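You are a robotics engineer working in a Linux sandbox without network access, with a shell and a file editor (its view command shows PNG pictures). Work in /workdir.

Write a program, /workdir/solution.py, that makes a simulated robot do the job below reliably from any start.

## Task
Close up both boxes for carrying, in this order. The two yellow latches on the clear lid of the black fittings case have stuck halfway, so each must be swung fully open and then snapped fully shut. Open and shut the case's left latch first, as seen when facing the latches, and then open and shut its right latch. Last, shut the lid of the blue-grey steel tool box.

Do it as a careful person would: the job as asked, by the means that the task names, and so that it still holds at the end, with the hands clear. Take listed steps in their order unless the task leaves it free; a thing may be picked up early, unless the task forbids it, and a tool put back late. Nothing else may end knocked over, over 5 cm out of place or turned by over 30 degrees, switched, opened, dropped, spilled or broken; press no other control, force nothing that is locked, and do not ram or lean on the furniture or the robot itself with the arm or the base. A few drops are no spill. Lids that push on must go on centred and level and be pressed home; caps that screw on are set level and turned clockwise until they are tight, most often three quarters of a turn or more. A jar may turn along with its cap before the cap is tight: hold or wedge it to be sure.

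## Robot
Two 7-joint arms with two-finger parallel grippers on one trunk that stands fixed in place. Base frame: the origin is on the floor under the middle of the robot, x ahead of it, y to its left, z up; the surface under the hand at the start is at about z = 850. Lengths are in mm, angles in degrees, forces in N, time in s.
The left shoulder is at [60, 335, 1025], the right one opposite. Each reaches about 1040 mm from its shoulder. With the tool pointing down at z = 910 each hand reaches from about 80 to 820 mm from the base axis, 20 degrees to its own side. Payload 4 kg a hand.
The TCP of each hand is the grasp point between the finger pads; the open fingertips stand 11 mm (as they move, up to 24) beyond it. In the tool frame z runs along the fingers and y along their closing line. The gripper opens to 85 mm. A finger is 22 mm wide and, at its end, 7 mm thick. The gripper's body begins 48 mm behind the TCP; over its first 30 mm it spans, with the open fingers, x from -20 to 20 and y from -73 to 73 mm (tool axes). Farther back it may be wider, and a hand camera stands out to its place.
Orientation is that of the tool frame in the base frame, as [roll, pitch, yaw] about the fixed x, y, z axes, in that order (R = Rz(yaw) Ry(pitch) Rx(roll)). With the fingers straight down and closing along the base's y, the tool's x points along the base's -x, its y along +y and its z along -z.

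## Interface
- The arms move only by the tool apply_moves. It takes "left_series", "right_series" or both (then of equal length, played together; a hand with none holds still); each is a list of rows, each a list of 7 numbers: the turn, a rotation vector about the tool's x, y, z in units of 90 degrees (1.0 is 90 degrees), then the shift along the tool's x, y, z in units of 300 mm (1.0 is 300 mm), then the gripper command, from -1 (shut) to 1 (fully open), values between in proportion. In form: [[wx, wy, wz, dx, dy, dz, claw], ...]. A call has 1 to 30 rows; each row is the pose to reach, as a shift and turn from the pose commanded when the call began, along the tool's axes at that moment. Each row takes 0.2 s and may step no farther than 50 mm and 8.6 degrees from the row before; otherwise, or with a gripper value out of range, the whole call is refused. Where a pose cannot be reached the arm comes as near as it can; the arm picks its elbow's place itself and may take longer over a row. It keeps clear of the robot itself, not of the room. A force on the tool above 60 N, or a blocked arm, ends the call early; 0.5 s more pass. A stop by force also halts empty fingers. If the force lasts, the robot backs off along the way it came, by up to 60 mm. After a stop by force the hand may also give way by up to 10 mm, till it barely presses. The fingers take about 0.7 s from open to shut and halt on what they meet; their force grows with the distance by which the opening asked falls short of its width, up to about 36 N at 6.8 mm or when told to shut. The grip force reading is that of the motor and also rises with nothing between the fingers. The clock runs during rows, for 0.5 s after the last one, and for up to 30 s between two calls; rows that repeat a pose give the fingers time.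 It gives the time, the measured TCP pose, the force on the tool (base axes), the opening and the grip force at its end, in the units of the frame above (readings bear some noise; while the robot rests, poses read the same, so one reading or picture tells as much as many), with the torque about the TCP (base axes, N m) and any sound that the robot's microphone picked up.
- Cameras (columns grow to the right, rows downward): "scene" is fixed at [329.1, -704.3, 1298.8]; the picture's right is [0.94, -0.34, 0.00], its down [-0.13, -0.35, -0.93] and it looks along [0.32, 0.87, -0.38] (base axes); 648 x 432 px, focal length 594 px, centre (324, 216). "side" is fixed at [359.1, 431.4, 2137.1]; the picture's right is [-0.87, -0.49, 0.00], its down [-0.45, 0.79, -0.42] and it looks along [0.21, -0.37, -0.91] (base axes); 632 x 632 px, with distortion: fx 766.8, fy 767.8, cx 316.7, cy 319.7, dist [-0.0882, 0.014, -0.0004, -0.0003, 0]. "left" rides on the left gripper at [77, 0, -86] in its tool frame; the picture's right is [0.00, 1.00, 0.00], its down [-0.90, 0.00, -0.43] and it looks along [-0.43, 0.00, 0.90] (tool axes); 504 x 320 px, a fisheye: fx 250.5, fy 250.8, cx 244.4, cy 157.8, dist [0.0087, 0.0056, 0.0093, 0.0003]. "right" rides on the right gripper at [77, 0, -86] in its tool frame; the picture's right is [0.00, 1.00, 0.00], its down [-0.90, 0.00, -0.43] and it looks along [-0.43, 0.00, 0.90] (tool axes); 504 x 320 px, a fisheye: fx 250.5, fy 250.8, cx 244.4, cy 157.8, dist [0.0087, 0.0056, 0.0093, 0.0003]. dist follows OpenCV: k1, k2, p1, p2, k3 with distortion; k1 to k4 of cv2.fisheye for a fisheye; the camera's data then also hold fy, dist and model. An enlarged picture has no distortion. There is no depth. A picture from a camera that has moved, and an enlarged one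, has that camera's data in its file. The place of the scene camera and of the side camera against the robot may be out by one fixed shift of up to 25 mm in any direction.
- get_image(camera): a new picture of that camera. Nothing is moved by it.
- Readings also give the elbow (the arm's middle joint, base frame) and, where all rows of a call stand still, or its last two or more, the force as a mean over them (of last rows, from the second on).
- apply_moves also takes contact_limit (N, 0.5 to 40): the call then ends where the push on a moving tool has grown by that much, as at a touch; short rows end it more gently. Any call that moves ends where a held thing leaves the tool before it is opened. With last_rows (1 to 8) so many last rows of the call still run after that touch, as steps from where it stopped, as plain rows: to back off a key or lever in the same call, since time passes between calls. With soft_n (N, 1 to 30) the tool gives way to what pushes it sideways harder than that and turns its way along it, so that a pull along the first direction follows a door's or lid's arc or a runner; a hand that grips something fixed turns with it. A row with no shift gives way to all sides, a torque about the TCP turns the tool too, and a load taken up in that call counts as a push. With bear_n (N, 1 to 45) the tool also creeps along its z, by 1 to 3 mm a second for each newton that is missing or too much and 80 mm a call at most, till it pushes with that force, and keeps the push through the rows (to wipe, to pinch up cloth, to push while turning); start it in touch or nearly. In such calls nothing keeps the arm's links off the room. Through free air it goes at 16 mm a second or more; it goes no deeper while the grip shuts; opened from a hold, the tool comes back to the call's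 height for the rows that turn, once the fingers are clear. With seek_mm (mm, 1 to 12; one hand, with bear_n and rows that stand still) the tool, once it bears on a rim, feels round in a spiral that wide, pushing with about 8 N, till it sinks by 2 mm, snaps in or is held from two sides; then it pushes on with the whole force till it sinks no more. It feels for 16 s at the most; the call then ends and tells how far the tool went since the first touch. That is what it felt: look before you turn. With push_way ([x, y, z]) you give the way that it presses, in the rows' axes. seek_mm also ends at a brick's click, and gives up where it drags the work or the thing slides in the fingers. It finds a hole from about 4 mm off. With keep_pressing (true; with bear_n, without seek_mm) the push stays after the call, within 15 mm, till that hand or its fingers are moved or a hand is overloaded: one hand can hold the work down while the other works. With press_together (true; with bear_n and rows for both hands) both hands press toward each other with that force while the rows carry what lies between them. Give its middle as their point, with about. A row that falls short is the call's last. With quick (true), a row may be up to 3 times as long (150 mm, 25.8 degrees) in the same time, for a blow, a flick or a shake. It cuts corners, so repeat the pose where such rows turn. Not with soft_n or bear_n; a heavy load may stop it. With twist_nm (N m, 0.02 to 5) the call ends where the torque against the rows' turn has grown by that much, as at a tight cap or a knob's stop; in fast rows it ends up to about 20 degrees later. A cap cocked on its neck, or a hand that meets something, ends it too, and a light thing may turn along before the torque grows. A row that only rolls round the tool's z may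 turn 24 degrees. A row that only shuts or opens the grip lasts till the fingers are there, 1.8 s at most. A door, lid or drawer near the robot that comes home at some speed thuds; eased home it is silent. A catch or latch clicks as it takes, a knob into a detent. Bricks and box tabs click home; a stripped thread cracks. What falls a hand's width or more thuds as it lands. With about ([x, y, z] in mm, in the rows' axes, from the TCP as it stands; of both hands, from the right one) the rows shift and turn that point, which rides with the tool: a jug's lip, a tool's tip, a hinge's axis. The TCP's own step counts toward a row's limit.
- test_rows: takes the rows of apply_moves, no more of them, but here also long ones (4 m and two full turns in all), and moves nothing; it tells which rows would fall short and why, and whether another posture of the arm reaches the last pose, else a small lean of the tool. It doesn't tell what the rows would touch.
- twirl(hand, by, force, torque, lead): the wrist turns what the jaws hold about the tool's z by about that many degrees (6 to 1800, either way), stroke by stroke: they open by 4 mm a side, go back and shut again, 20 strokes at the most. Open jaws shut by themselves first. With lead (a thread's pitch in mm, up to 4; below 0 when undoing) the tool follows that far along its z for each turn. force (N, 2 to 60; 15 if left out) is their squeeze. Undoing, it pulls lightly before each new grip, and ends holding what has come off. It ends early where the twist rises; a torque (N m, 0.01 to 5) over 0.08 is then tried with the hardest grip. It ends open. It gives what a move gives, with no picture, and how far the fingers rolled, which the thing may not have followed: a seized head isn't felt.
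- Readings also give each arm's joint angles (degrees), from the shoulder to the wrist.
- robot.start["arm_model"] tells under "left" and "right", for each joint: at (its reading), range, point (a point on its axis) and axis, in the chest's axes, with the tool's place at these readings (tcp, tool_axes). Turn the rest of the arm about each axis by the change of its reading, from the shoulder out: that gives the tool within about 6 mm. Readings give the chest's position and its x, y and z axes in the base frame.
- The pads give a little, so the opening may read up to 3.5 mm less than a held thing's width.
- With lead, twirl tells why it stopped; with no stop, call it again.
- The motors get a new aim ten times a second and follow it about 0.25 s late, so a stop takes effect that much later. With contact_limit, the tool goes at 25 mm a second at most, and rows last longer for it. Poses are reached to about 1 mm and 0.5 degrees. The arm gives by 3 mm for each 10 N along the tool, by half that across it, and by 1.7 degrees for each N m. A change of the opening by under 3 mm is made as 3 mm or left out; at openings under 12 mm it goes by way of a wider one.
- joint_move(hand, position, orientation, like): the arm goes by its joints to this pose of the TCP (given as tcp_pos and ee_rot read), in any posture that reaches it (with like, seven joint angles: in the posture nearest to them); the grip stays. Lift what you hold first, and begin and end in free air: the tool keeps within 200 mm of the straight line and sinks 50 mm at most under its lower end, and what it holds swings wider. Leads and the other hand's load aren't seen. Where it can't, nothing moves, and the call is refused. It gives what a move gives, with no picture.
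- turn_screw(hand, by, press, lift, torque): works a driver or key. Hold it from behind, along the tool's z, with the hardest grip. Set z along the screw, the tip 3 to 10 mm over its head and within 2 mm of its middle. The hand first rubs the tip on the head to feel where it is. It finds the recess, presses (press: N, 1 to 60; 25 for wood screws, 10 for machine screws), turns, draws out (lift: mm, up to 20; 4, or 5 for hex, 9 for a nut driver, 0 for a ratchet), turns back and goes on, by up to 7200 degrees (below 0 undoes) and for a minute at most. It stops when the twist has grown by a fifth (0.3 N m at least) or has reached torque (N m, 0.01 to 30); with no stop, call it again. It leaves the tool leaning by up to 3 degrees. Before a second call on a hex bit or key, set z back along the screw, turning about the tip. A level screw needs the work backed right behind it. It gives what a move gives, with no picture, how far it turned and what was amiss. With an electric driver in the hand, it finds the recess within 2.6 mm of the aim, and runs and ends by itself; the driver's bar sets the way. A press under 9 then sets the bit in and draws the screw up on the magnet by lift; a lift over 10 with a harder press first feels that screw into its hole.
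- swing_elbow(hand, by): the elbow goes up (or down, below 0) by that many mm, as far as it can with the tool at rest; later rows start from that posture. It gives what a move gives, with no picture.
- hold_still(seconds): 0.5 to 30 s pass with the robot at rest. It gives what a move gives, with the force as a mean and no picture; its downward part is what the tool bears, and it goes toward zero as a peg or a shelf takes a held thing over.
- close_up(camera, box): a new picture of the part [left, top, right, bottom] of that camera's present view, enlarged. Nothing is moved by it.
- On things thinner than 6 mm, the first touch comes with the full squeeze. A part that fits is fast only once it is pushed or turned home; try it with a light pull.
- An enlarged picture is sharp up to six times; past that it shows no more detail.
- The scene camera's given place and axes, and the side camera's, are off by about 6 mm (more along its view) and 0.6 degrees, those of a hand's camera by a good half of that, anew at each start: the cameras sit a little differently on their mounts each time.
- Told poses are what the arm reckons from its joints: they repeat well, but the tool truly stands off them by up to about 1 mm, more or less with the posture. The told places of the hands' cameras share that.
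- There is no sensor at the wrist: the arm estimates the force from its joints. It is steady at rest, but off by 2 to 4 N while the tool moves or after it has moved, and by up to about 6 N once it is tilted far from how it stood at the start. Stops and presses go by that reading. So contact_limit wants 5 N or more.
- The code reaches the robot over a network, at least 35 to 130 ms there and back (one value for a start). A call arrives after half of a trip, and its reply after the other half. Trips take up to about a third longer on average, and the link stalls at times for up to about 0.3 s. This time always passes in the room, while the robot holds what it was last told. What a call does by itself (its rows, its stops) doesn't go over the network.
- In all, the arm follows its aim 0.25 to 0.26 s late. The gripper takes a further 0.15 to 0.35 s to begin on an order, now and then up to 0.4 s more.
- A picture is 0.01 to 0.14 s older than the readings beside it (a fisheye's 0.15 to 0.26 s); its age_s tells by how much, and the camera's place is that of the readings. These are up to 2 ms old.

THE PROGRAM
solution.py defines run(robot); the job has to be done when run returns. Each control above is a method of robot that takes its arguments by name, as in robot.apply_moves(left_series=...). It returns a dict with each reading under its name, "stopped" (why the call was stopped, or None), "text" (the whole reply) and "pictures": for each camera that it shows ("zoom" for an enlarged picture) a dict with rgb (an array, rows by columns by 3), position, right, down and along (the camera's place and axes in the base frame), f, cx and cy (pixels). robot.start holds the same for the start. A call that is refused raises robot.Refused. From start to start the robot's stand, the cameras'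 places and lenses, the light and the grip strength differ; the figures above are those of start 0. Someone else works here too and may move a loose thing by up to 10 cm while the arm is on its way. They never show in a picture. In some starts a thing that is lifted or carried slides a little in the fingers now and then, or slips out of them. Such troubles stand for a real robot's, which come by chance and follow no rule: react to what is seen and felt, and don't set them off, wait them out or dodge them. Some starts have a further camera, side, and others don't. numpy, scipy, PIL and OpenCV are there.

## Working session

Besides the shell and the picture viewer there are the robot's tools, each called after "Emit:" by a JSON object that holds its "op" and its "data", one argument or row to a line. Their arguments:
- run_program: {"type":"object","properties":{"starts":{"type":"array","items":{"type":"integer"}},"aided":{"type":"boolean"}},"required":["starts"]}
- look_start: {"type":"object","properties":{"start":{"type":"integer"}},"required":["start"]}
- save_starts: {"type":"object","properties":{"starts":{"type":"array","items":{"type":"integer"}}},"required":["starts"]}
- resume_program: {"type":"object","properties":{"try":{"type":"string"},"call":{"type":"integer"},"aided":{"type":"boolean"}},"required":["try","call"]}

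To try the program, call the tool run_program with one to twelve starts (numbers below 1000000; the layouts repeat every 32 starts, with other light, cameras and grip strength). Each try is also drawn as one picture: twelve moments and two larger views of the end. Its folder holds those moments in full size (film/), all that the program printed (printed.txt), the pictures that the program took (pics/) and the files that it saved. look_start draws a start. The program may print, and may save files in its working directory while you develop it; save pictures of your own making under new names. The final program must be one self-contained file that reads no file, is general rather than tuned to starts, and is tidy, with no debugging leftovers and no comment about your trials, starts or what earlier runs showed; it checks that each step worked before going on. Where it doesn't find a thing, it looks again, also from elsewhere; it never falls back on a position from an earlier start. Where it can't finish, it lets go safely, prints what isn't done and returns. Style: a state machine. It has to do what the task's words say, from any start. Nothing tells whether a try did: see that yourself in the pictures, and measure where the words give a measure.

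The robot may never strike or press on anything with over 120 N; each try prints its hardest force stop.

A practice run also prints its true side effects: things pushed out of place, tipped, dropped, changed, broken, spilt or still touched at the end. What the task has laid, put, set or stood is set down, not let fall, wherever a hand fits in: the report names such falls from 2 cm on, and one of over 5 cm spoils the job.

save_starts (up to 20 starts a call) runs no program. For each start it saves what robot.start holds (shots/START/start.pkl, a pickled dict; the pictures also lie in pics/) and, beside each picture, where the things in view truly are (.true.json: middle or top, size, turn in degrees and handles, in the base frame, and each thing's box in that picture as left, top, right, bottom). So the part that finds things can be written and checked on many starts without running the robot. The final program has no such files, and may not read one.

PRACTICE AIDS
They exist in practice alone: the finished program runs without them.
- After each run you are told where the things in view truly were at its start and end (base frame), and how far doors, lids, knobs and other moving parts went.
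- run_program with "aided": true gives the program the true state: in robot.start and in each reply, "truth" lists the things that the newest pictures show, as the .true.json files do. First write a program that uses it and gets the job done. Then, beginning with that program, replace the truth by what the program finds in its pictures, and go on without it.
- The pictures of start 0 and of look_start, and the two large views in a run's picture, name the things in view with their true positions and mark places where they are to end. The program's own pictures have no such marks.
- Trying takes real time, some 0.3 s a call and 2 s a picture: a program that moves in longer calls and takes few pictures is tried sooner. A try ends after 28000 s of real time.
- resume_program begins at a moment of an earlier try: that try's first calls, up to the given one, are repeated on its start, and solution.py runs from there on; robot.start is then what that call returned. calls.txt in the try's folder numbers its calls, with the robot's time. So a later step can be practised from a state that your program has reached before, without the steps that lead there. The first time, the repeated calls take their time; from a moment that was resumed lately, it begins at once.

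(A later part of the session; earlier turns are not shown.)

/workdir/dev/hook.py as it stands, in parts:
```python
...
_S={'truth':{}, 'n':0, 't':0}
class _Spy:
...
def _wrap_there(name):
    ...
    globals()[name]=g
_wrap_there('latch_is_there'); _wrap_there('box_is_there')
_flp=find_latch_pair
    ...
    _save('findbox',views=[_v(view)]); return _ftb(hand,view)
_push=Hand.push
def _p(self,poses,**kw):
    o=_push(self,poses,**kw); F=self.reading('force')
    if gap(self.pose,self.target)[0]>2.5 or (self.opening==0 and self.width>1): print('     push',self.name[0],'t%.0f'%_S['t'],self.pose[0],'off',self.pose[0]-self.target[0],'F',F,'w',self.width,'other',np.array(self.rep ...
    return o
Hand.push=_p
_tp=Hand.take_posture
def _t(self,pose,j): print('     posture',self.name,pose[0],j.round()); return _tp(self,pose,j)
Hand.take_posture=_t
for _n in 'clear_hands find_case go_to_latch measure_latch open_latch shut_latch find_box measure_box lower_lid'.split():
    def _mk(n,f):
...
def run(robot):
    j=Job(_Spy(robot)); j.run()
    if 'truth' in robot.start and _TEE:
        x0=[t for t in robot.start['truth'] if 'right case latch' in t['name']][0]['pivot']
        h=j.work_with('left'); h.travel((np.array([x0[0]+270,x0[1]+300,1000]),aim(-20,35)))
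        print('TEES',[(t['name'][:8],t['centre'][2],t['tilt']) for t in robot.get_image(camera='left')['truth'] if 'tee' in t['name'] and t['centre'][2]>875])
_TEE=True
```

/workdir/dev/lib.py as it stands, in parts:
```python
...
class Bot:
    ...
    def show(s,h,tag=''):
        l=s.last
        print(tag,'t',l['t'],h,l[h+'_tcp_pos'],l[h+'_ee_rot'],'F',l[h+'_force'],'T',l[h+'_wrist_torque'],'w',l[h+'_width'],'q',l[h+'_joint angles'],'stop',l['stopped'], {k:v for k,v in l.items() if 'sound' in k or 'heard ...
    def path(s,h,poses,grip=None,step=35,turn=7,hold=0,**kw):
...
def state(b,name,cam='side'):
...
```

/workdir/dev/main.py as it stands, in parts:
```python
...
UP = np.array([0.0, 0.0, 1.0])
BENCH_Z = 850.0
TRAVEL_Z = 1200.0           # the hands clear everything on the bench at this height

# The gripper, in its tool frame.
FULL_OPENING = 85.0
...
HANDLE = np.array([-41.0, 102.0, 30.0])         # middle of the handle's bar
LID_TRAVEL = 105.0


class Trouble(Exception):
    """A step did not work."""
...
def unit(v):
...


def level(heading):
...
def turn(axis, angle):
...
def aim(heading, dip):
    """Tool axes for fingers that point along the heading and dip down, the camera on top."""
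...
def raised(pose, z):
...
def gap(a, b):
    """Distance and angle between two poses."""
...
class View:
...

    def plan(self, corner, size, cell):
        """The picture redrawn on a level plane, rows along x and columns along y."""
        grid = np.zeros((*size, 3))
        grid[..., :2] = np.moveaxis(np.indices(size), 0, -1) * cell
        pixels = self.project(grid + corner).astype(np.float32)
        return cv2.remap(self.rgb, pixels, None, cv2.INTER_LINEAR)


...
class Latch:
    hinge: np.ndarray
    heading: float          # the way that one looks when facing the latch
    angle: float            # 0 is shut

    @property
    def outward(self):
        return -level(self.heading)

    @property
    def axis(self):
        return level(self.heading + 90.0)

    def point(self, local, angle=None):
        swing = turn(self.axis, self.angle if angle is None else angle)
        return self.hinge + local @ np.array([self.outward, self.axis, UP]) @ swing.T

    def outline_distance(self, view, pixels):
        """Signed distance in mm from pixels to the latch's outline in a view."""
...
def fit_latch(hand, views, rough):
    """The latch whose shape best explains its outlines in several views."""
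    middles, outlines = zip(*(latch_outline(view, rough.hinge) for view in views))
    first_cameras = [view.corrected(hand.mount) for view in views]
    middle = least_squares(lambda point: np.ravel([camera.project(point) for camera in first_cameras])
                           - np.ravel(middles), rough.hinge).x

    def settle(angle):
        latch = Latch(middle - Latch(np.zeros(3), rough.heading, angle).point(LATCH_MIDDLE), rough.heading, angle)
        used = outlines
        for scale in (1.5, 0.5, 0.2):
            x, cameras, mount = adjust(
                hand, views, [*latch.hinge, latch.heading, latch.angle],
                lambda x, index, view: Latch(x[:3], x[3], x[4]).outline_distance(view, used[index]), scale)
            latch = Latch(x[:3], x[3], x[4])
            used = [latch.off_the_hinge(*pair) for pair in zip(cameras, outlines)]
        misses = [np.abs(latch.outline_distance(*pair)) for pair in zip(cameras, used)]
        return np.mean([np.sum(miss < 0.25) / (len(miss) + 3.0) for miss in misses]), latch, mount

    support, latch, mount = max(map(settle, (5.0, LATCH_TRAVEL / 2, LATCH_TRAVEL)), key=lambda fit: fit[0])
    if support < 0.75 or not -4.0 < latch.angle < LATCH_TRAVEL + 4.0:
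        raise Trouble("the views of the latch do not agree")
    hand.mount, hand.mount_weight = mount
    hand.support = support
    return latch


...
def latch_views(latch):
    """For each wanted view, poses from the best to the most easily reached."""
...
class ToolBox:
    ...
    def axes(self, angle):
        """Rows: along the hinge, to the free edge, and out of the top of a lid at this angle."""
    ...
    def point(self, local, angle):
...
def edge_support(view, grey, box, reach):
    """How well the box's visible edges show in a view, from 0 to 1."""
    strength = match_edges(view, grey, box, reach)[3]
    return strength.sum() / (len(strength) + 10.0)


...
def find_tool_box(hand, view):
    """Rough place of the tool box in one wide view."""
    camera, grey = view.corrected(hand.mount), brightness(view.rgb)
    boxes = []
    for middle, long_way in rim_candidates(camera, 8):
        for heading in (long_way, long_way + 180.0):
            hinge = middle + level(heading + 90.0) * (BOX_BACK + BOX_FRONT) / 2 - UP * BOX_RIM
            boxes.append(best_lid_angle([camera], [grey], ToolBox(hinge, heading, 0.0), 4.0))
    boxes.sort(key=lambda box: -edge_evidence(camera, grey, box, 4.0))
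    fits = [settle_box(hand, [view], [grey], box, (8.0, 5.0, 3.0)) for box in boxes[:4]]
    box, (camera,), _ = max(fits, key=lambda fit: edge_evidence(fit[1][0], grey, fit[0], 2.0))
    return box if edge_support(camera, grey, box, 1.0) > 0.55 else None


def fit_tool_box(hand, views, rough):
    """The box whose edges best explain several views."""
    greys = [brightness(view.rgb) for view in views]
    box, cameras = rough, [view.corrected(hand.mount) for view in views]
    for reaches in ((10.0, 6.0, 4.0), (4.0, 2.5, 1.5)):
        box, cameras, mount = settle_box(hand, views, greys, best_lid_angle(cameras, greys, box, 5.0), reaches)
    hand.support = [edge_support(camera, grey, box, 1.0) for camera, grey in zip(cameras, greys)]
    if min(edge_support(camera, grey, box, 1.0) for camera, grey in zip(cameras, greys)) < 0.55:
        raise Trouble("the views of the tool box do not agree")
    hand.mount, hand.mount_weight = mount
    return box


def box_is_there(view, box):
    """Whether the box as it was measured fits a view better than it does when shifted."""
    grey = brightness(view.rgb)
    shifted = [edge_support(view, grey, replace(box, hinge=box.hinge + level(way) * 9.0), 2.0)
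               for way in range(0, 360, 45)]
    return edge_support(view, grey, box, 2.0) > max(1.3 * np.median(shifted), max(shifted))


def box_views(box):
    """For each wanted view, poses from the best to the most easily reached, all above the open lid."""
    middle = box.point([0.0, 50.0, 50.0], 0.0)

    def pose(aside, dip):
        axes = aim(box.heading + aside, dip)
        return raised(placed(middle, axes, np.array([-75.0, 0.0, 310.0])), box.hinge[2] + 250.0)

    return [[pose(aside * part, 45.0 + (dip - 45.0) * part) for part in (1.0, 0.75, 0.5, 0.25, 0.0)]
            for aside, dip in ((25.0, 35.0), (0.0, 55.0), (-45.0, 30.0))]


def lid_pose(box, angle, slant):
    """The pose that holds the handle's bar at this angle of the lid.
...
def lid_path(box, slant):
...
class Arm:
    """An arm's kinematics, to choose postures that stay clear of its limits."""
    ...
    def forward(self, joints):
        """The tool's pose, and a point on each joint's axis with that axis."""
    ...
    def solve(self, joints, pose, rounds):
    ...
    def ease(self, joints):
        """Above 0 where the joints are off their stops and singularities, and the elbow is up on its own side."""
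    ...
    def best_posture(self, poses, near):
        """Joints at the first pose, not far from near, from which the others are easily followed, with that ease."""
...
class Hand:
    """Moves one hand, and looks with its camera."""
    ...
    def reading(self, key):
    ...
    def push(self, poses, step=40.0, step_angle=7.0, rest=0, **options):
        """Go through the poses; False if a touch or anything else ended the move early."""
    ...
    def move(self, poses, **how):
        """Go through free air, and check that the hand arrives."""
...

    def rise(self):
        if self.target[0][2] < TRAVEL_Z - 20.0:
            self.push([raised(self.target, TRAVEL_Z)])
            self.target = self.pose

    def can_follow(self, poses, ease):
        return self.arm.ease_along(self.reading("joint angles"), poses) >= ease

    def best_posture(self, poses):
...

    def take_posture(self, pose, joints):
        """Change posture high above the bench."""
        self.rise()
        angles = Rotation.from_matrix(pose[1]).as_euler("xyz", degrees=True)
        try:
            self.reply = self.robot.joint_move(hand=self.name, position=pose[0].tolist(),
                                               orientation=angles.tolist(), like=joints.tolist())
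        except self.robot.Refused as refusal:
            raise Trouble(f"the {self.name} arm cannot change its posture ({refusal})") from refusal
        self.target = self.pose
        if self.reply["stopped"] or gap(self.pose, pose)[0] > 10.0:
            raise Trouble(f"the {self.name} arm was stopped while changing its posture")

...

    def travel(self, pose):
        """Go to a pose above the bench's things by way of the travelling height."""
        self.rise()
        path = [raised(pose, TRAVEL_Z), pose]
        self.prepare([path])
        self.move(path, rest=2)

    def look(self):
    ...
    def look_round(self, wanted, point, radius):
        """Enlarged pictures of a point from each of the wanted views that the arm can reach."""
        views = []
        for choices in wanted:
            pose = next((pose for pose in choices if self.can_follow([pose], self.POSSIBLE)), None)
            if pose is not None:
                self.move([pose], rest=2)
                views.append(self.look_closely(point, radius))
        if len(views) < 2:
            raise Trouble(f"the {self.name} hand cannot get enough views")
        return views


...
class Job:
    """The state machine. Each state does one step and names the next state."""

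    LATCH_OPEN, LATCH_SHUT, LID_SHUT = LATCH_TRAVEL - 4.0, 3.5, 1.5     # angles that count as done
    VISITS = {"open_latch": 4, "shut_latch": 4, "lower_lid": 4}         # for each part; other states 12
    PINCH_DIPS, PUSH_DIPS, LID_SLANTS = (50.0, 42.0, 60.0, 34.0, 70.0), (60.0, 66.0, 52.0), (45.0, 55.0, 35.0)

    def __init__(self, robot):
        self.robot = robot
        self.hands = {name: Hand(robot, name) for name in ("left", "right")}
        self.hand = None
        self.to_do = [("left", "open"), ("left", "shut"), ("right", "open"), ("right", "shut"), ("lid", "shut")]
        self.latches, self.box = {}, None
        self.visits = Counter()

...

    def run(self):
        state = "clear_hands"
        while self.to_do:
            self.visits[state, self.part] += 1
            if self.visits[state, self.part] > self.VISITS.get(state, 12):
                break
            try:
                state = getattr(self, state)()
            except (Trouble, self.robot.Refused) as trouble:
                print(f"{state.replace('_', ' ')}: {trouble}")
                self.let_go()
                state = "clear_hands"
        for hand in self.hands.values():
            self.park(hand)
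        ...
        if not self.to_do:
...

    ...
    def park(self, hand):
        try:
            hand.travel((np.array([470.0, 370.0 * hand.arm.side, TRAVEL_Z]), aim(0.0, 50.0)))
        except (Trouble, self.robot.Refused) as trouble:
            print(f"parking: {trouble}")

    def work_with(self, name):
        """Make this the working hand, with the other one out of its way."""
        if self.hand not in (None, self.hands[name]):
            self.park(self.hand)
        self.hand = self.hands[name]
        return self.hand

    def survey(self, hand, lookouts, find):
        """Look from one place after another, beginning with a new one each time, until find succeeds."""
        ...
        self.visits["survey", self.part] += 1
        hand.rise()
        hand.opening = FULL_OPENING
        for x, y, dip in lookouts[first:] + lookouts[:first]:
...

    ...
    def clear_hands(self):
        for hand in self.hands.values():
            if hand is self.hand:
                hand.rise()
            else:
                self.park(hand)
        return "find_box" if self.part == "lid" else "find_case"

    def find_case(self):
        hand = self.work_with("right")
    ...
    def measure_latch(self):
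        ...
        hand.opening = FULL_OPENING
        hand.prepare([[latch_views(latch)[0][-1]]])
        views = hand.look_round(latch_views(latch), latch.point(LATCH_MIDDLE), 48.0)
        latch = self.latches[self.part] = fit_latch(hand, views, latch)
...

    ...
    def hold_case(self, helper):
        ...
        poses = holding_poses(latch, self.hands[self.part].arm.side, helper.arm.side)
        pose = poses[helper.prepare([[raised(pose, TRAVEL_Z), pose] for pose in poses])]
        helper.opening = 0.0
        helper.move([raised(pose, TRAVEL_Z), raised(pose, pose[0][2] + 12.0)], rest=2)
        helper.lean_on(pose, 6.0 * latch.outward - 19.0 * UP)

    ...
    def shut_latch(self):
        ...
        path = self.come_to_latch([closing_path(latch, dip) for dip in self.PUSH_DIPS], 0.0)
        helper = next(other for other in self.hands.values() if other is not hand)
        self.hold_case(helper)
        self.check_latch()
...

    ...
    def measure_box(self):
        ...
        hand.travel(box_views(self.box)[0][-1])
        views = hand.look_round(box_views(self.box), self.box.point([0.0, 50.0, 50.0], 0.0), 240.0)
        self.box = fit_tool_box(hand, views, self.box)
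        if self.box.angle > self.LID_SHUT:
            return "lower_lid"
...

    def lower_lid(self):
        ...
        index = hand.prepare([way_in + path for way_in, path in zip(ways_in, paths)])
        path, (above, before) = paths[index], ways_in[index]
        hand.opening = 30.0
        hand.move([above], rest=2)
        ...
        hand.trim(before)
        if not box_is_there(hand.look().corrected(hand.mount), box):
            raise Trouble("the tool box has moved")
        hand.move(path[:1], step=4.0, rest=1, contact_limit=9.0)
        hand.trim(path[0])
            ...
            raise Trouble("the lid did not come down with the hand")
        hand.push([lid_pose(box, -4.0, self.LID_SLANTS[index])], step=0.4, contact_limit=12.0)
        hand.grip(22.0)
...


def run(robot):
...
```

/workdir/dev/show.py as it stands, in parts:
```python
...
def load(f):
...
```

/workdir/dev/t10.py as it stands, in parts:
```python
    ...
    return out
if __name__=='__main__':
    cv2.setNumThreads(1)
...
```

```bash
cd /workdir; python3 - <<'E'
s=open('dev/main.py').read()
# box fit tidy
s=s.replace("    return strength.sum() / (len(strength) + 10.0)\n","    return strength.sum() / max(len(strength), 25)\n")
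s=s.replace("edge_support(camera, grey, box, 1.0) > 0.55 else None","edge_support(camera, grey, box, 1.0) > 0.62 else None")
a=s.index('def box_is_there'); b=s.index('def box_views')
s=s[:a]+s[b:]
s=s.replace('''    def plan(self, corner, size, cell):''','''    def above_fingers(self):
        """The part of a hand camera's whole view that the fingers never cover."""
        return replace(self, rgb=self.rgb[:int(self.centre[1]) + 14])

    def plan(self, corner, size, cell):''')
s=s.replace('''TRAVEL_Z = 1200.0           # the hands clear everything on the bench at this height
''','''TRAVEL_Z = 1200.0           # the hands clear everything on the bench at this height
SWING_Z = 1330.0            # and at this one even while an arm swings into another posture
''')
a=s.index('    def take_posture'); b=s.index('    def travel(self, pose)')
s=s[:a]+'''    def aloft(self, pose):
        """The pose lifted high and drawn in toward the shoulder."""
        shoulder = self.arm.points[1]
        out = (pose[0] - shoulder) * [1.0, 1.0, 0.0]
        return raised((shoulder + out * min(1.0, 520.0 / np.linalg.norm(out)), pose[1]), SWING_Z)

    def take_posture(self, pose, joints):
        """Swing the arm into another posture at a pose aloft."""
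        self.rise()
        self.push([self.aloft(self.target)])
        angles = Rotation.from_matrix(pose[1]).as_euler("xyz", degrees=True)
        try:
            self.reply = self.robot.joint_move(hand=self.name, position=pose[0].tolist(),
                                               orientation=angles.tolist(), like=joints.tolist())
        except self.robot.Refused as refusal:
            raise Trouble(f"the {self.name} arm cannot change its posture ({refusal})") from refusal
        finally:
            self.target = self.pose
        if self.reply["stopped"] or gap(self.pose, pose)[0] > 10.0:
            raise Trouble(f"the {self.name} arm was stopped while changing its posture")

    def prepare(self, paths):
        """Choose the first path that is easily followed, in another posture if need be; gives its index."""
        for index, path in enumerate(paths):
            if self.can_follow(path, self.EASY):
                return index
        ways_in = [[self.aloft(path[0]), raised(path[0], TRAVEL_Z)] for path in paths]
        plans = [self.best_posture(way_in + path) for way_in, path in zip(ways_in, paths)]
        index = max(range(len(paths)), key=lambda i: min(plans[i][0], 2 * self.EASY))
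        if plans[index][0] < self.POSSIBLE:
            raise Trouble(f"it is out of the {self.name} arm's reach")
        self.take_posture(ways_in[index][0], plans[index][1])
        self.move(ways_in[index][1:])
        return index

'''+s[b:]
s=s.replace('''        views = hand.look_round(box_views(self.box), self.box.point([0.0, 50.0, 50.0], 0.0), 240.0)
        self.box = fit_tool_box(hand, views, self.box)
''','''        self.views_of_box = hand.look_round(box_views(self.box), self.box.point(BOX_MIDDLE, 0.0), 240.0)
        self.box = fit_tool_box(hand, self.views_of_box, self.box)
''')
s=s.replace("    middle = box.point([0.0, 50.0, 50.0], 0.0)\n","    middle = box.point(BOX_MIDDLE, 0.0)\n")
s=s.replace("LID_TRAVEL = 105.0\n","BOX_MIDDLE = np.array([0.0, 50.0, 50.0])        # of the body and the open lid together\nLID_TRAVEL = 105.0\n")
s=s.replace("self.latches, self.box = {}, None\n","self.latches, self.box, self.views_of_box = {}, None, []\n")
s=s.replace('''        path, (above, before) = paths[index], ways_in[index]
''','''        slant, (above, before) = self.LID_SLANTS[index], ways_in[index]
''')
s=s.replace('''        if not box_is_there(hand.look().corrected(hand.mount), box):
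            raise Trouble("the tool box has moved")
''','''        box = self.box = fit_tool_box(hand, [*self.views_of_box, hand.look().above_fingers()], box)
        path = lid_path(box, slant)
''')
s=s.replace("lid_pose(box, -4.0, self.LID_SLANTS[index])","lid_pose(box, -4.0, slant)")
s=s.replace('''        return "find_box" if self.part == "lid" else "find_case"

    def come_to_latch''','''        return "find_box" if self.part == "lid" else "go_to_latch"

    def come_to_latch''')
open('dev/main.py','w').write(s)
E
cat > dev/fake.py <<'E'
"""Kinematic dry run of the whole job: posture changes, failures and clearances."""
import sys,json,glob,pickle,io,contextlib; sys.path.insert(0,'dev')
import main
from main import *
from multiprocessing import Pool
np.set_printoptions(precision=0,suppress=True,linewidth=200)
LAY=[(650,2),(650,-48),(550,-48),(600,-98),(600,-48)]
class Refused(Exception): pass
def body(arm,q):
    tool,pts,_=arm.forward(q); at,ax=tool
    seg=lambda a,b,r,n:[(a+(b-a)*t,r) for t in np.linspace(0,1,n)]
    S=seg(pts[1],pts[3],55,8)+seg(pts[3],pts[5],55,8)+seg(pts[5],at-ax[:,2]*120,50,5)
    S+=[(at+ax@np.array(p),r) for p,r in (((0,45,-65),28),((0,-45,-65),28),((0,0,-80),40),((77,0,-100),30),((0,0,10),14))]
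    return np.array([s[0] for s in S]),np.array([s[1] for s in S])
def boxdist(P,lo,hi): return np.linalg.norm(np.maximum(np.maximum(lo-P,P-hi),0),axis=1)
class Fake:
    Refused=Refused
    def __init__(s,start,lay,shift=(0,0),shiftb=(0,0)):
        s.start=start; s.arms={n:Arm(start,n) for n in('left','right')}; s.q={n:np.array(start[n+'_joint angles']) for n in s.arms}
        s.cmd={n:s.arms[n].forward(s.q[n])[0] for n in s.arms}; s.w={n:85. for n in s.arms}; s.state=''; s.t=0
        L=np.array([*lay,925.]); s.box=ToolBox(L+[127+shiftb[0],329+shiftb[1],-8],1.7,105.); L=L+[*shift,0]
        s.lat={'left':Latch(L,-10.3,40.),'right':Latch(L+[-2,-299,0],9.7,40.)}
        s.min={}; s.jm=[]; s.start=dict(start,**s.read()); s.L0=np.array([*lay,925.])
    def read(s,**k):
        o=dict(stopped=None,heard='',**k)
        for n in s.arms:
            p=s.arms[n].forward(s.q[n])[0]
            o.update({n+'_tcp_pos':p[0],n+'_ee_rot':Rotation.from_matrix(p[1]).as_euler('xyz',degrees=True),n+'_force':np.zeros(3),n+'_width':s.w[n],n+'_joint angles':s.q[n]})
        return o
    def note(s,k,v):
        if v<s.min.get(k,(1e9,))[0]: s.min[k]=(round(float(v)),s.state)
    def check(s,n,tag=''):
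        P,r=body(s.arms[n],s.q[n]); m='left' if n=='right' else 'right'; Q,r2=body(s.arms[m],s.q[m])
        s.note('arms'+tag,(np.linalg.norm(P[:,None]-Q,axis=2)-r[:,None]-r2).min())
        loc=(P-s.box.hinge)@s.box.axes(s.box.angle).T; d=boxdist(loc,np.array([-160,0,-12]),np.array([160,202,2]))-r
        if s.state.startswith('lower_lid') and not tag and np.linalg.norm(P[-1]-s.box.point(HANDLE,s.box.angle))<80: d=d[:-5]
        if not s.state.endswith('*'): s.note('lid'+tag,d.min())
        s.note('case',(boxdist(P[:-1],s.lat['left'].hinge+[0,-370,-75],s.lat['left'].hinge+[380,75,3])-r[:-1]).min())
        s.note('ease',s.arms[n].ease(s.q[n]))
    def apply_moves(s,**kw):
        n='left' if 'left_series' in kw else 'right'; at,ax=s.cmd[n]
        for r in kw[n+'_series']:
            assert len(r)==7
            pose=(at+ax@np.array(r[3:6])*300,ax@Rotation.from_rotvec(np.array(r[:3])*np.pi/2).as_matrix())
            d,a=gap(pose,s.cmd[n]); assert d<50 and a<8.6
            q=s.arms[n].solve(s.q[n],pose,25); s.t+=0.2
            if q is None or (q<s.arms[n].range[:,0]).any() or (q>s.arms[n].range[:,1]).any():
                s.cmd[n]=s.arms[n].forward(s.q[n])[0]; print('  fell short',n,pose[0],s.q[n]); return dict(s.read(),stopped='short')
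            s.q[n]=q; s.cmd[n]=pose; s.check(n)
            w=(r[6]+1)*42.5
            if w<1 and s.w[n]>20 and len(kw[n+'_series'])==6 and np.abs(np.array(kw[n+'_series'])[:,:6]).max()<1e-6:
                s.w[n]=38. if s.state.startswith('open') else 6.; s.held=True
                if s.state.startswith('lower'): s.state+='*'
            elif w>=1 or not getattr(s,'held',0): s.w[n]=w; s.held=False
        s.t+=0.6
        return dict(s.read(),heard='click' if len(kw[n+'_series'])==1 else '')
    def joint_move(s,hand,position,orientation,like):
        q0=s.q[hand]; q1=np.array(like); z=1e9
        for t in np.linspace(0,1,30): s.q[hand]=q0+(q1-q0)*t; e=s.min.get('ease'); s.check(hand,'_jm'); s.min['ease']=e or (99,''); z=min(z,s.arms[hand].forward(s.q[hand])[0][0][2])
        s.cmd[hand]=s.arms[hand].forward(q1)[0]; s.jm.append((hand[0],s.state,int(np.abs(q1-q0).max()))); s.t+=5
        print('  posture',hand,q0,'->',q1,'lowest',round(z)); return s.read()
def trial(a):
    i,lay,shift,shiftb=a; start=pickle.load(open(f'shots/{i}/start.pkl','rb')); R=Fake(start,lay,shift,shiftb); buf=io.StringIO()
    class V:
        def corrected(s,m): return s
        def above_fingers(s): return s
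    class J(Job):
        def check_latch(s): pass
    for n in [k for k in dir(Job) if k in 'clear_hands find_case go_to_latch measure_latch open_latch shut_latch find_box measure_box lower_lid'.split()]:
        def mk(n):
            def g(s):
                R.state=n+':'+s.part; print(R.state); o=getattr(Job,n)(s)
                if n=='open_latch': R.lat[s.part].angle=80.
                if n=='shut_latch': R.lat[s.part].angle=0.
                if n=='lower_lid': R.box.angle=0.
                return o
            return g
        setattr(J,n,mk(n))
    Hand.look=lambda s:V(); Hand.look_closely=lambda s,*a:V(); Hand.lean_on=lambda s,p,f:s.push([p],step=2.)
    main.find_latch_pair=lambda v:{k:replace(l,angle=40.) for k,l in R.lat.items()}
    nv=[]
    def fl(h,v,r): nv.append(len(v)); return replace(min(R.lat.values(),key=lambda l:np.linalg.norm(l.hinge-r.hinge)))
    def fb(h,v,r): nv.append(len(v)); return replace(R.box)
    main.fit_latch=fl; main.find_tool_box=lambda h,v:replace(R.box); main.fit_tool_box=fb
    with contextlib.redirect_stdout(buf): j=J(R); j.run()
    log=buf.getvalue(); bad=[l for l in log.splitlines() if ': ' in l or 'short' in l]
    return f'{i:2d} {lay} {shift} {shiftb} t {R.t:.0f} jm {" ".join("%s:%s:%d"%(h,st[:4]+st[st.find(":")+1],a) for h,st,a in R.jm)} views {"".join(map(str,nv))} '+' '.join(f'{k}={v[0]}({v[1][:4]})' for k,v in sorted(R.min.items()))+''.join('\n      '+b for b in bad[:5]),log
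if __name__=='__main__':
    if sys.argv[1]=='one':
        o,log=trial((int(sys.argv[2]),LAY[int(sys.argv[3])],eval(sys.argv[4]) if len(sys.argv)>4 else (0,0),eval(sys.argv[5]) if len(sys.argv)>5 else (0,0))); print(log,o)
    else:
        rng=np.random.default_rng(0); sh=lambda:tuple(int(x) for x in level(rng.uniform(0,360))[:2]*100)
        jobs=[(i,LAY[i%5],*((sh(),sh()) if sys.argv[1]=='moved' else ((0,0),(0,0)))) for i in range(int(sys.argv[2]))]
        with Pool(2) as p:
            for o,_ in p.imap(trial,jobs): print(o,flush=True)
E
time OMP_NUM_THREADS=1 python3 dev/fake.py all 10
```

```text
 0 (650, 2) (0, 0) (0, 0) t 260 jm r:cleal:148 r:findl:139 r:openl:44 r:shutl:27 r:go_tr:87 r:measr:179 l:lowel:107 views 444444343 arms=40(shut) arms_jm=129(go_t) case=29(shut) ease=1(go_t) lid=29(lowe) lid_jm=187(lowe)
        fell short right [ 320. -198. 1299.] [ 60.  -0.  34.  65.   0. 115. 154.]
        fell short right [ 588.   41. 1200.] [ 54.  49.  13.  21.  29. 104. -74.]
        fell short right [ 504.  -18. 1302.] [ 57.  41.  14.  15.  31. 116. -66.]
        fell short right [ 592.   51. 1127.] [ 51.  55. -10.  23.  50. 106. -90.]
        fell short right [ 531.    6. 1228.] [ 53.  47.  -9.  20.  51. 114. -84.]
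 1 (650, -48) (0, 0) (0, 0) t 250 jm r:cleal:133 r:findl:139 r:openl:43 r:findl:211 l:lowel:101 l:measl:145 views 444444343 arms=26(shut) arms_jm=179(open) case=19(shut) ease=0(find) lid=29(lowe) lid_jm=118(lowe)
        fell short right [ 379. -261. 1296.] [  6.   6.  -7.  60.   1. 114. 167.]
        fell short right [ 592.    1. 1200.] [ 52.  48.  10.  24.  34. 106. -81.]
        fell short right [ 537.  -34. 1263.] [ 54.  43.  11.  21.  35. 112. -76.]
        fell short right [ 591.    1. 1200.] [ 48.  49.  -9.  23.  49. 109. -83.]
        fell short right [ 579. -350. 1133.] [   3.    7.    7.   99.  175.  -43. -172.]
 2 (550, -48) (0, 0) (0, 0) t 251 jm l:cleal:121 r:findl:152 r:openl:43 l:shutl:73 r:findl:253 l:lowel:127 views 444444343 arms=26(shut) arms_jm=97(shut) case=29(shut) ease=3(clea) lid=29(lowe) lid_jm=39(lowe)
        fell short left [ 365.   90. 1294.] [ 34.  14.  -7.  50.   2. 115. 141.]
        fell short right [ 481.   -8. 1265.] [ 63.  37.  13.  33.  35. 112. -84.]
 3 (600, -98) (0, 0) (0, 0) t 242 jm l:cleal:128 r:cleal:184 r:findl:139 r:openl:135 l:shutl:63 l:lowel:142 views 244444343 arms=26(shut) arms_jm=98(shut) case=19(shut) ease=3(open) lid=29(lowe) lid_jm=178(lowe)
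        fell short left [ 373.   45. 1275.] [ 41.  20.  -2.  45.   1. 116. 137.]
        fell short right [ 409. -358. 1265.] [  54.   19.   93.   66.  -21.  113. -150.]
        fell short right [ 529. -123. 1127.] [  79.    3.   59.  110.  169.  -29. -168.]
        fell short right [ 529. -123. 1131.] [  79.    3.   59.  110.  169.  -29. -168.]
 4 (600, -48) (0, 0) (0, 0) t 228 jm l:lowel:110 l:measl:146 views 444444343 arms=26(shut) arms_jm=426(meas) case=29(shut) ease=2(meas) lid=29(lowe) lid_jm=88(lowe)
 5 (650, 2) (0, 0) (0, 0) t 252 jm r:shutl:28 r:go_tr:88 l:shutr:68 r:measr:180 l:findl:126 views 444444343 arms=40(shut) arms_jm=129(shut) case=29(shut) ease=1(go_t) lid=29(lowe) lid_jm=175(shut)
        fell short right [ 592.   51. 1127.] [ 49.  56. -21.  23.  59. 107. -92.]
        fell short right [ 529.    5. 1228.] [ 51.  48. -20.  21.  60. 116. -85.]
        fell short right [ 591.   51. 1130.] [ 51.  56. -10.  22.  50. 106. -90.]
        fell short right [ 591.   51. 1130.] [ 51.  56. -10.  22.  50. 106. -90.]
        fell short right [ 529.    5. 1229.] [ 53.  47. -10.  20.  51. 115. -83.]
 6 (650, -48) (0, 0) (0, 0) t 258 jm l:cleal:109 r:cleal:107 r:findl:138 r:openl:43 l:shutl:67 r:findl:211 l:lowel:102 l:measl:145 views 444444343 arms=26(shut) arms_jm=79(shut) case=19(shut) ease=0(find) lid=29(lowe) lid_jm=189(lowe)
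        fell short left [ 448.  105. 1265.] [ 19.  24. -24.  43.  11. 115. 143.]
        fell short right [ 409. -210. 1265.] [-24.  21. -73.  60.  22. 112. 141.]
        fell short right [ 592.    1. 1200.] [ 52.  48.  10.  24.  34. 106. -81.]
        fell short right [ 529.  -39. 1275.] [ 54.  42.  11.  20.  36. 114. -74.]
        fell short right [ 591.    1. 1200.] [ 48.  49.  -9.  23.  49. 109. -84.]
 7 (550, -48) (0, 0) (0, 0) t 246 jm r:cleal:111 r:findl:138 r:openl:43 r:findl:253 l:lowel:146 views 444444343 arms=26(shut) arms_jm=137(open) case=29(shut) ease=5(find) lid=29(lowe) lid_jm=20(lowe)
        fell short right [ 393. -239. 1265.] [-35.  18. -78.  64.  19. 111. 145.]
        fell short right [ 481.   -8. 1265.] [ 63.  37.  13.  33.  35. 112. -84.]
 8 (600, -98) (0, 0) (0, 0) t 242 jm l:cleal:124 r:cleal:199 r:findl:139 r:openl:135 l:shutl:63 l:lowel:142 views 244444343 arms=26(shut) arms_jm=98(shut) case=19(shut) ease=3(open) lid=29(lowe) lid_jm=178(lowe)
        fell short left [ 369.   72. 1265.] [ 37.  15.  -4.  55.   1. 110. 140.]
        fell short right [ 349. -300. 1266.] [111. -24.  65.  74.  23. 114. 142.]
        fell short right [ 529. -123. 1127.] [  79.    3.   59.  110.  169.  -29. -168.]
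        fell short right [ 529. -123. 1131.] [  79.    3.   59.  110.  169.  -29. -168.]
 9 (600, -48) (0, 0) (0, 0) t 245 jm l:cleal:110 r:cleal:116 r:findl:138 l:shutl:69 l:lowel:79 l:measl:146 views 444444343 arms=26(shut) arms_jm=87(shut) case=29(shut) ease=2(meas) lid=29(lowe) lid_jm=177(lowe)
        fell short left [ 438.  141. 1265.] [  9.  21. -33.  49.  12. 113. 145.]
        fell short right [ 388. -247. 1294.] [-32.  16. -70.  59.  16. 115. 150.]
real	0m43.444s
user	1m24.141s
sys	0m0.174s
```

```bash
cd /workdir; python3 - <<'E'
s=open('dev/main.py').read()
a=s.index('    def rise(self):'); b=s.index('    def can_follow')
s=s[:a]+'''    def lifted(self, pose, z=TRAVEL_Z):
        """The pose swung up about the shoulder to a height, which leaves elbow and wrist as they are."""
        shoulder = self.arm.points[1]
        out = pose[0] - shoulder
        now, wanted = np.degrees(np.arcsin(np.minimum(np.array([out[2], z - shoulder[2]]) / np.linalg.norm(out), 0.8)))
        swing = turn(unit(np.cross(out, UP)), max(wanted - now, 0.0))
        return shoulder + swing @ out, swing @ pose[1]

    def rise(self, z=TRAVEL_Z):
        if self.target[0][2] < z - 20.0:
            self.push([self.lifted(self.target, z)])
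            self.target = self.pose

'''+s[b:]
a=s.index('    def aloft(self'); b=s.index('    def take_posture')
s=s[:a]+s[b:]
s=s.replace('''        """Swing the arm into another posture at a pose aloft."""
        self.rise()
        self.push([self.aloft(self.target)])
''','''        """Swing the arm into another posture, high above the bench."""
        self.rise(SWING_Z)
''')
s=s.replace("[[self.aloft(path[0]), raised(path[0], TRAVEL_Z)] for path in paths]","[[self.lifted(path[0], SWING_Z), self.lifted(path[0])] for path in paths]")
s=s.replace("path = [raised(pose, TRAVEL_Z), pose]\n        self.prepare","path = [self.lifted(pose), pose]\n        self.prepare")
s=s.replace('''        pose = poses[helper.prepare([[raised(pose, TRAVEL_Z), pose] for pose in poses])]
        helper.opening = 0.0
        helper.move([raised(pose, TRAVEL_Z), raised(pose, pose[0][2] + 12.0)], rest=2)
''','''        ways_in = [[helper.lifted(pose), raised(pose, pose[0][2] + 12.0)] for pose in poses]
        index = helper.prepare(ways_in)
        helper.opening = 0.0
        helper.move(ways_in[index], rest=2)
        pose = poses[index]
''')
s=s.replace('''        views = []
        for choices in wanted:
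''','''        self.prepare([list(tour) for tour in zip(*wanted)][:3])
        views = []
        for choices in wanted:
''')
s=s.replace("        hand.prepare([[latch_views(latch)[0][-1]]])\n","")
s=s.replace('''        if self.hand not in (None, self.hands[name]):
            self.park(self.hand)
        self.hand = self.hands[name]
        return self.hand
''','''        self.hand = self.hands[name]
        self.park(self.helper)
        return self.hand
''')
s=s.replace('''    def run(self):
        state =''','''    @property
    def helper(self):
        return next(hand for hand in self.hands.values() if hand is not self.hand)

    def run(self):
        state =''')
s=s.replace("        helper = next(other for other in self.hands.values() if other is not hand)\n","        helper = self.helper\n")
s=s.replace('''            if hand is self.hand:
                hand.rise()
            else:
                self.park(hand)
''','''            hand.rise()
''')
s=s.replace('''            hand.travel((np.array([470.0, 370.0 * hand.arm.side, TRAVEL_Z]), aim(0.0, 50.0)))
''','''            pose = np.array([500.0, 400.0 * hand.arm.side, TRAVEL_Z + 40.0]), aim(-15.0 * hand.arm.side, 50.0)
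            if gap(hand.pose, pose)[0] > 10.0:
                hand.travel(pose)
''')
open('dev/main.py','w').write(s)
E
time OMP_NUM_THREADS=1 python3 dev/fake.py all 16
```

```text
 0 (650, 2) (0, 0) (0, 0) t 226 jm r:findl:199 r:go_tl:41 l:lowel:129 views 444444343 arms=22(shut) arms_jm=320(go_t) case=41(shut) ease=3(open) lid=29(lowe) lid_jm=167(lowe)
 1 (650, -48) (0, 0) (0, 0) t 233 jm r:findl:238 r:measl:113 l:lowel:59 views 444444343 arms=22(shut) arms_jm=338(meas) case=29(shut) ease=-1(find) lid=29(lowe) lid_jm=168(lowe)
 2 (550, -48) (0, 0) (0, 0) t 242 jm r:findl:223 r:openl:32 r:findl:236 l:lowel:150 l:measl:221 views 444444343 arms=22(shut) arms_jm=171(meas) case=41(shut) ease=-32(find) lid=29(lowe) lid_jm=26(lowe)
        fell short right [ 373. -249. 1200.] [-53.   6. -75.  80.   6.  95. 159.]
        fell short right [ 360. -252. 1209.] [-53.   6. -75.  80.   6.  95. 159.]
 3 (600, -98) (0, 0) (0, 0) t 249 jm l:findl:111 r:findl:164 r:go_tr:207 l:shutr:124 r:findl:128 l:lowel:156 l:measl:191 views 444444343 arms=23(shut) arms_jm=217(shut) case=29(shut) ease=-18(find) lid=29(lowe) lid_jm=132(lowe)
 4 (600, -48) (0, 0) (0, 0) t 250 jm r:go_tr:200 r:measr:159 r:shutr:198 r:findl:150 l:measl:113 views 444444343 arms=22(shut) arms_jm=266(go_t) case=41(shut) ease=-18(find) lid=29(lowe) lid_jm=216(meas)
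 5 (650, 2) (0, 0) (0, 0) t 227 jm r:findl:222 r:go_tl:51 l:lowel:129 views 444444343 arms=22(shut) arms_jm=320(go_t) case=41(shut) ease=-3(find) lid=29(lowe) lid_jm=167(lowe)
 6 (650, -48) (0, 0) (0, 0) t 241 jm r:findl:190 r:measl:111 l:measl:25 l:lowel:114 views 444444343 arms=22(shut) arms_jm=277(find) case=41(shut) ease=-10(meas) lid=29(lowe) lid_jm=86(lowe)
 7 (550, -48) (0, 0) (0, 0) t 233 jm r:findl:191 r:openl:32 r:findl:236 views 444444343 arms=22(shut) arms_jm=264(open) case=41(shut) ease=-32(find) lid=29(lowe) lid_jm=401(find)
 8 (600, -98) (0, 0) (0, 0) t 243 jm r:go_tr:207 l:shutr:90 r:findl:129 l:lowel:156 l:measl:191 views 444444343 arms=23(shut) arms_jm=217(shut) case=29(shut) ease=-18(find) lid=29(lowe) lid_jm=132(lowe)
 9 (600, -48) (0, 0) (0, 0) t 245 jm r:findl:217 r:measl:49 r:openr:240 r:findl:167 l:lowel:117 views 444444343 arms=22(shut) arms_jm=317(open) case=41(shut) ease=-18(open) lid=29(lowe) lid_jm=147(lowe)
        fell short right [ 365. -253. 1213.] [-42.  12. -71.  76.  12. 100. 153.]
10 (650, 2) (0, 0) (0, 0) t 241 jm l:findl:109 r:openl:45 r:shutl:36 l:findl:167 views 444444343 arms=22(shut) arms_jm=211(shut) case=41(shut) ease=-4(find) lid=29(lowe) lid_jm=241(find)
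11 (650, -48) (0, 0) (0, 0) t 232 jm r:findl:219 r:measl:114 l:lowel:65 views 444444343 arms=22(shut) arms_jm=336(meas) case=29(shut) ease=1(find) lid=29(lowe) lid_jm=159(lowe)
12 (550, -48) (0, 0) (0, 0) t 242 jm r:findl:239 r:openl:32 r:findl:236 l:lowel:166 l:measl:221 views 444444343 arms=22(shut) arms_jm=171(meas) case=41(shut) ease=-32(find) lid=29(lowe) lid_jm=9(lowe)
        fell short right [ 344. -259. 1243.] [-67.  -5. -71.  77.  -6.  99. 175.]
13 (600, -98) (0, 0) (0, 0) t 243 jm r:go_tr:206 l:shutr:90 r:findl:129 l:lowel:156 l:measl:190 views 444444343 arms=23(shut) arms_jm=217(shut) case=29(shut) ease=-18(find) lid=29(lowe) lid_jm=132(lowe)
14 (600, -48) (0, 0) (0, 0) t 242 jm r:findl:190 r:measl:49 r:openr:240 r:findl:167 views 444444343 arms=22(shut) arms_jm=301(find) case=41(shut) ease=-18(open) lid=29(lowe) lid_jm=427(find)
15 (650, 2) (0, 0) (0, 0) t 236 jm r:openl:45 r:shutl:36 l:lowel:75 views 444444343 arms=22(shut) arms_jm=236(shut) case=41(shut) ease=4(meas) lid=29(lowe) lid_jm=159(lowe)
real	1m3.536s
user	2m0.108s
sys	0m0.109s
```

```bash
cd /workdir; sed -i "s/print('  posture',hand,q0,'->',q1,'lowest',round(z))/print('  posture',hand,q0,s.arms[hand].forward(q0)[1][3],'->',q1,s.arms[hand].forward(q1)[1][3],'tcp',s.arms[hand].forward(q0)[0][0],s.cmd[hand][0],'lowest',round(z))/" dev/fake.py; OMP_NUM_THREADS=1 python3 dev/fake.py one 2 2; OMP_NUM_THREADS=1 python3 dev/fake.py one 3 3 | grep -B1 posture
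```

```text
clear_hands:left
  fell short right [ 373. -249. 1200.] [-53.   6. -75.  80.   6.  95. 159.]
find_case:left
  fell short right [ 360. -252. 1209.] [-53.   6. -75.  80.   6.  95. 159.]
  posture right [-53.   6. -75.  80.   6.  95. 159.] [  76. -368. 1444.] -> [ 75. -30.   9. 101.  55.  78. -64.] [  12. -533. 1390.] tcp [ 382. -246. 1180.] [ 393. -241. 1330.] lowest 1177
go_to_latch:left
measure_latch:left
open_latch:left
  posture right [  88.    5.   19.   75.   54.   89. -124.] [  67. -291. 1444.] -> [ 60. -14.  -2.  97.  52.  61. -92.] [  13. -421. 1433.] tcp [ 420.  -54. 1330.] [ 423.  -92. 1330.] lowest 1324
measure_latch:left
shut_latch:left
measure_latch:left
go_to_latch:right
measure_latch:right
open_latch:right
measure_latch:right
shut_latch:right
measure_latch:right
find_box:lid
  posture right [167.  52. 166. 130.  33.  18. -63.] [-260. -235. 1281.] -> [-70. -18. -19.  88. -50.  80.  63.] [  11. -211. 1425.] tcp [ 347. -325. 1330.] [ 445. -392. 1330.] lowest 1007
measure_box:lid
lower_lid:lid
  posture left [-108.   56. -135.  100.   20.   48.   36.] [ -62.  656. 1261.] -> [-35.  10.  15. 109. -97.  98.  44.] [ 116.  376. 1439.] tcp [ 429.  379. 1330.] [ 516.  376. 1330.] lowest 1106
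measure_box:lid
  posture left [  80.  -24.   23.   95. -125.  -72.  121.] [  36.  494. 1411.] -> [  70.   -5.    1.   92.   66.   90. -101.] [  53.  364. 1444.] tcp [ 460.  239. 1330.] [ 427.  165. 1330.] lowest 1253
Both latches were swung open and snapped shut, and the tool box's lid is shut.
  2 (550, -48) (0, 0) (0, 0) t 242 jm r:findl:223 r:openl:32 r:findl:236 l:lowel:150 l:measl:221 views 444444343 arms=22(shut) arms_jm=171(meas) case=41(shut) ease=-32(find) lid=29(lowe) lid_jm=26(lowe)
        fell short right [ 373. -249. 1200.] [-53.   6. -75.  80.   6.  95. 159.]
        fell short right [ 360. -252. 1209.] [-53.   6. -75.  80.   6.  95. 159.]
find_case:left
  posture left [ 40.   8.  -2.  45.   0. 116. 138.] [ 106.  298. 1442.] -> [-71. -18. -19.  89. -50.  81.  64.] [  12.  208. 1425.] tcp [ 333.   82. 1330.] [ 444.  392. 1330.] lowest 1324
  posture right [ 109.   31.  174.   82.  -33.  109. -130.] [   8. -119. 1385.] -> [ 78. -30.  10. 101.  57.  79. -66.] [  21. -539. 1388.] tcp [ 286. -349. 1320.] [ 391. -242. 1330.] lowest 1133
--
go_to_latch:right
  posture right [  51.    5.  -15.   77.   59.   87. -121.] [  86. -307. 1444.] -> [-66. -32.  -7. 114. -70.  64.  86.] [ -36. -129. 1382.] tcp [ 464.  -95. 1330.] [ 425. -391. 1330.] lowest 1190
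--
shut_latch:right
  posture left [-83. -19. -25.  88. -55.  85.  68.] [  38.  190. 1421.] -> [ 23.  41. -49.  52.  69.  23. -40.] [ 313.  232. 1346.] tcp [ 444.  392. 1330.] [ 683. -254. 1330.] lowest 1282
--
find_box:lid
  posture right [-22. -39. -18. 125.  38.  15. -64.] [-192. -236. 1348.] -> [-71. -18. -19.  89. -50.  81.  64.] [  13. -207. 1424.] tcp [ 413. -362. 1330.] [ 444. -391. 1330.] lowest 1259
--
lower_lid:lid
  posture left [-155.   22. -141.  105.  -46.   45.   74.] [ -89.  382. 1415.] -> [ -23.   11.   16.  107. -103.   88.   42.] [ 134.  368. 1437.] tcp [ 477.  301. 1330.] [ 572.  333. 1330.] lowest 1259
measure_box:lid
  posture left [  34.  -12.   17.  116. -159.    9.  131.] [  -8.  382. 1437.] -> [ 34.  -9.   1.  86.  32.  57. -43.] [  11.  369. 1441.] tcp [ 567.  169. 1330.] [ 517.  190. 1330.] lowest 1282
```

```bash
cd /workdir; python3 - <<'E'
s=open('dev/main.py').read()
s=s.replace("    hand.support = support\n","")
s=s.replace("    hand.support = [edge_support(camera, grey, box, 1.0) for camera, grey in zip(cameras, greys)]\n","")
open('dev/main.py','w').write(s)
h=open('dev/hook.py').read()
h=h.replace("_wrap_there('latch_is_there'); _wrap_there('box_is_there')","_wrap_there('latch_is_there')")
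h=h.replace("_TEE=True","_TEE=False")
a=h.index("_push=Hand.push"); b=h.index("_tp=Hand.take_posture")
h=h[:a]+'''_push=Hand.push; _J=[]
def _p(self,poses,**kw):
    q0=self.reading('joint angles'); t0=self.target
    o=_push(self,poses,**kw); F=self.reading('force'); q1=self.reading('joint angles')
    _J.append((self.name,_S['t'],q0,t0,list(poses),o,q1,self.pose))
    e=self.arm.ease(q1)
    if e<0: print('     uneasy',self.name,'t%.0f'%_S['t'],q1.round(),'elbow',self.reading('elbow').round(),'%.0f'%e)
    if _VERB and (gap(self.pose,self.target)[0]>2.5 or (self.opening==0 and self.width>1)): print('     push',self.name[0],'t%.0f'%_S['t'],self.pose[0],'off',self.pose[0]-self.target[0],'F',F,'w',self.width)
    return o
Hand.push=_p; _VERB=True
'''+h[b:]
h=h.replace("print('     posture',self.name,pose[0],j.round())","print('     posture',self.name,pose[0],self.reading('joint angles').round(),j.round())")
h=h.replace("    j=Job(_Spy(robot)); j.run()\n","    j=Job(_Spy(robot)); j.run(); _pk.dump(_J,open('joints.pkl','wb'))\n")
open('dev/hook.py','w').write(h)
E
cat dev/main.py dev/hook.py > solution.py; python3 -c "import solution"
```

```text
(no output)
```

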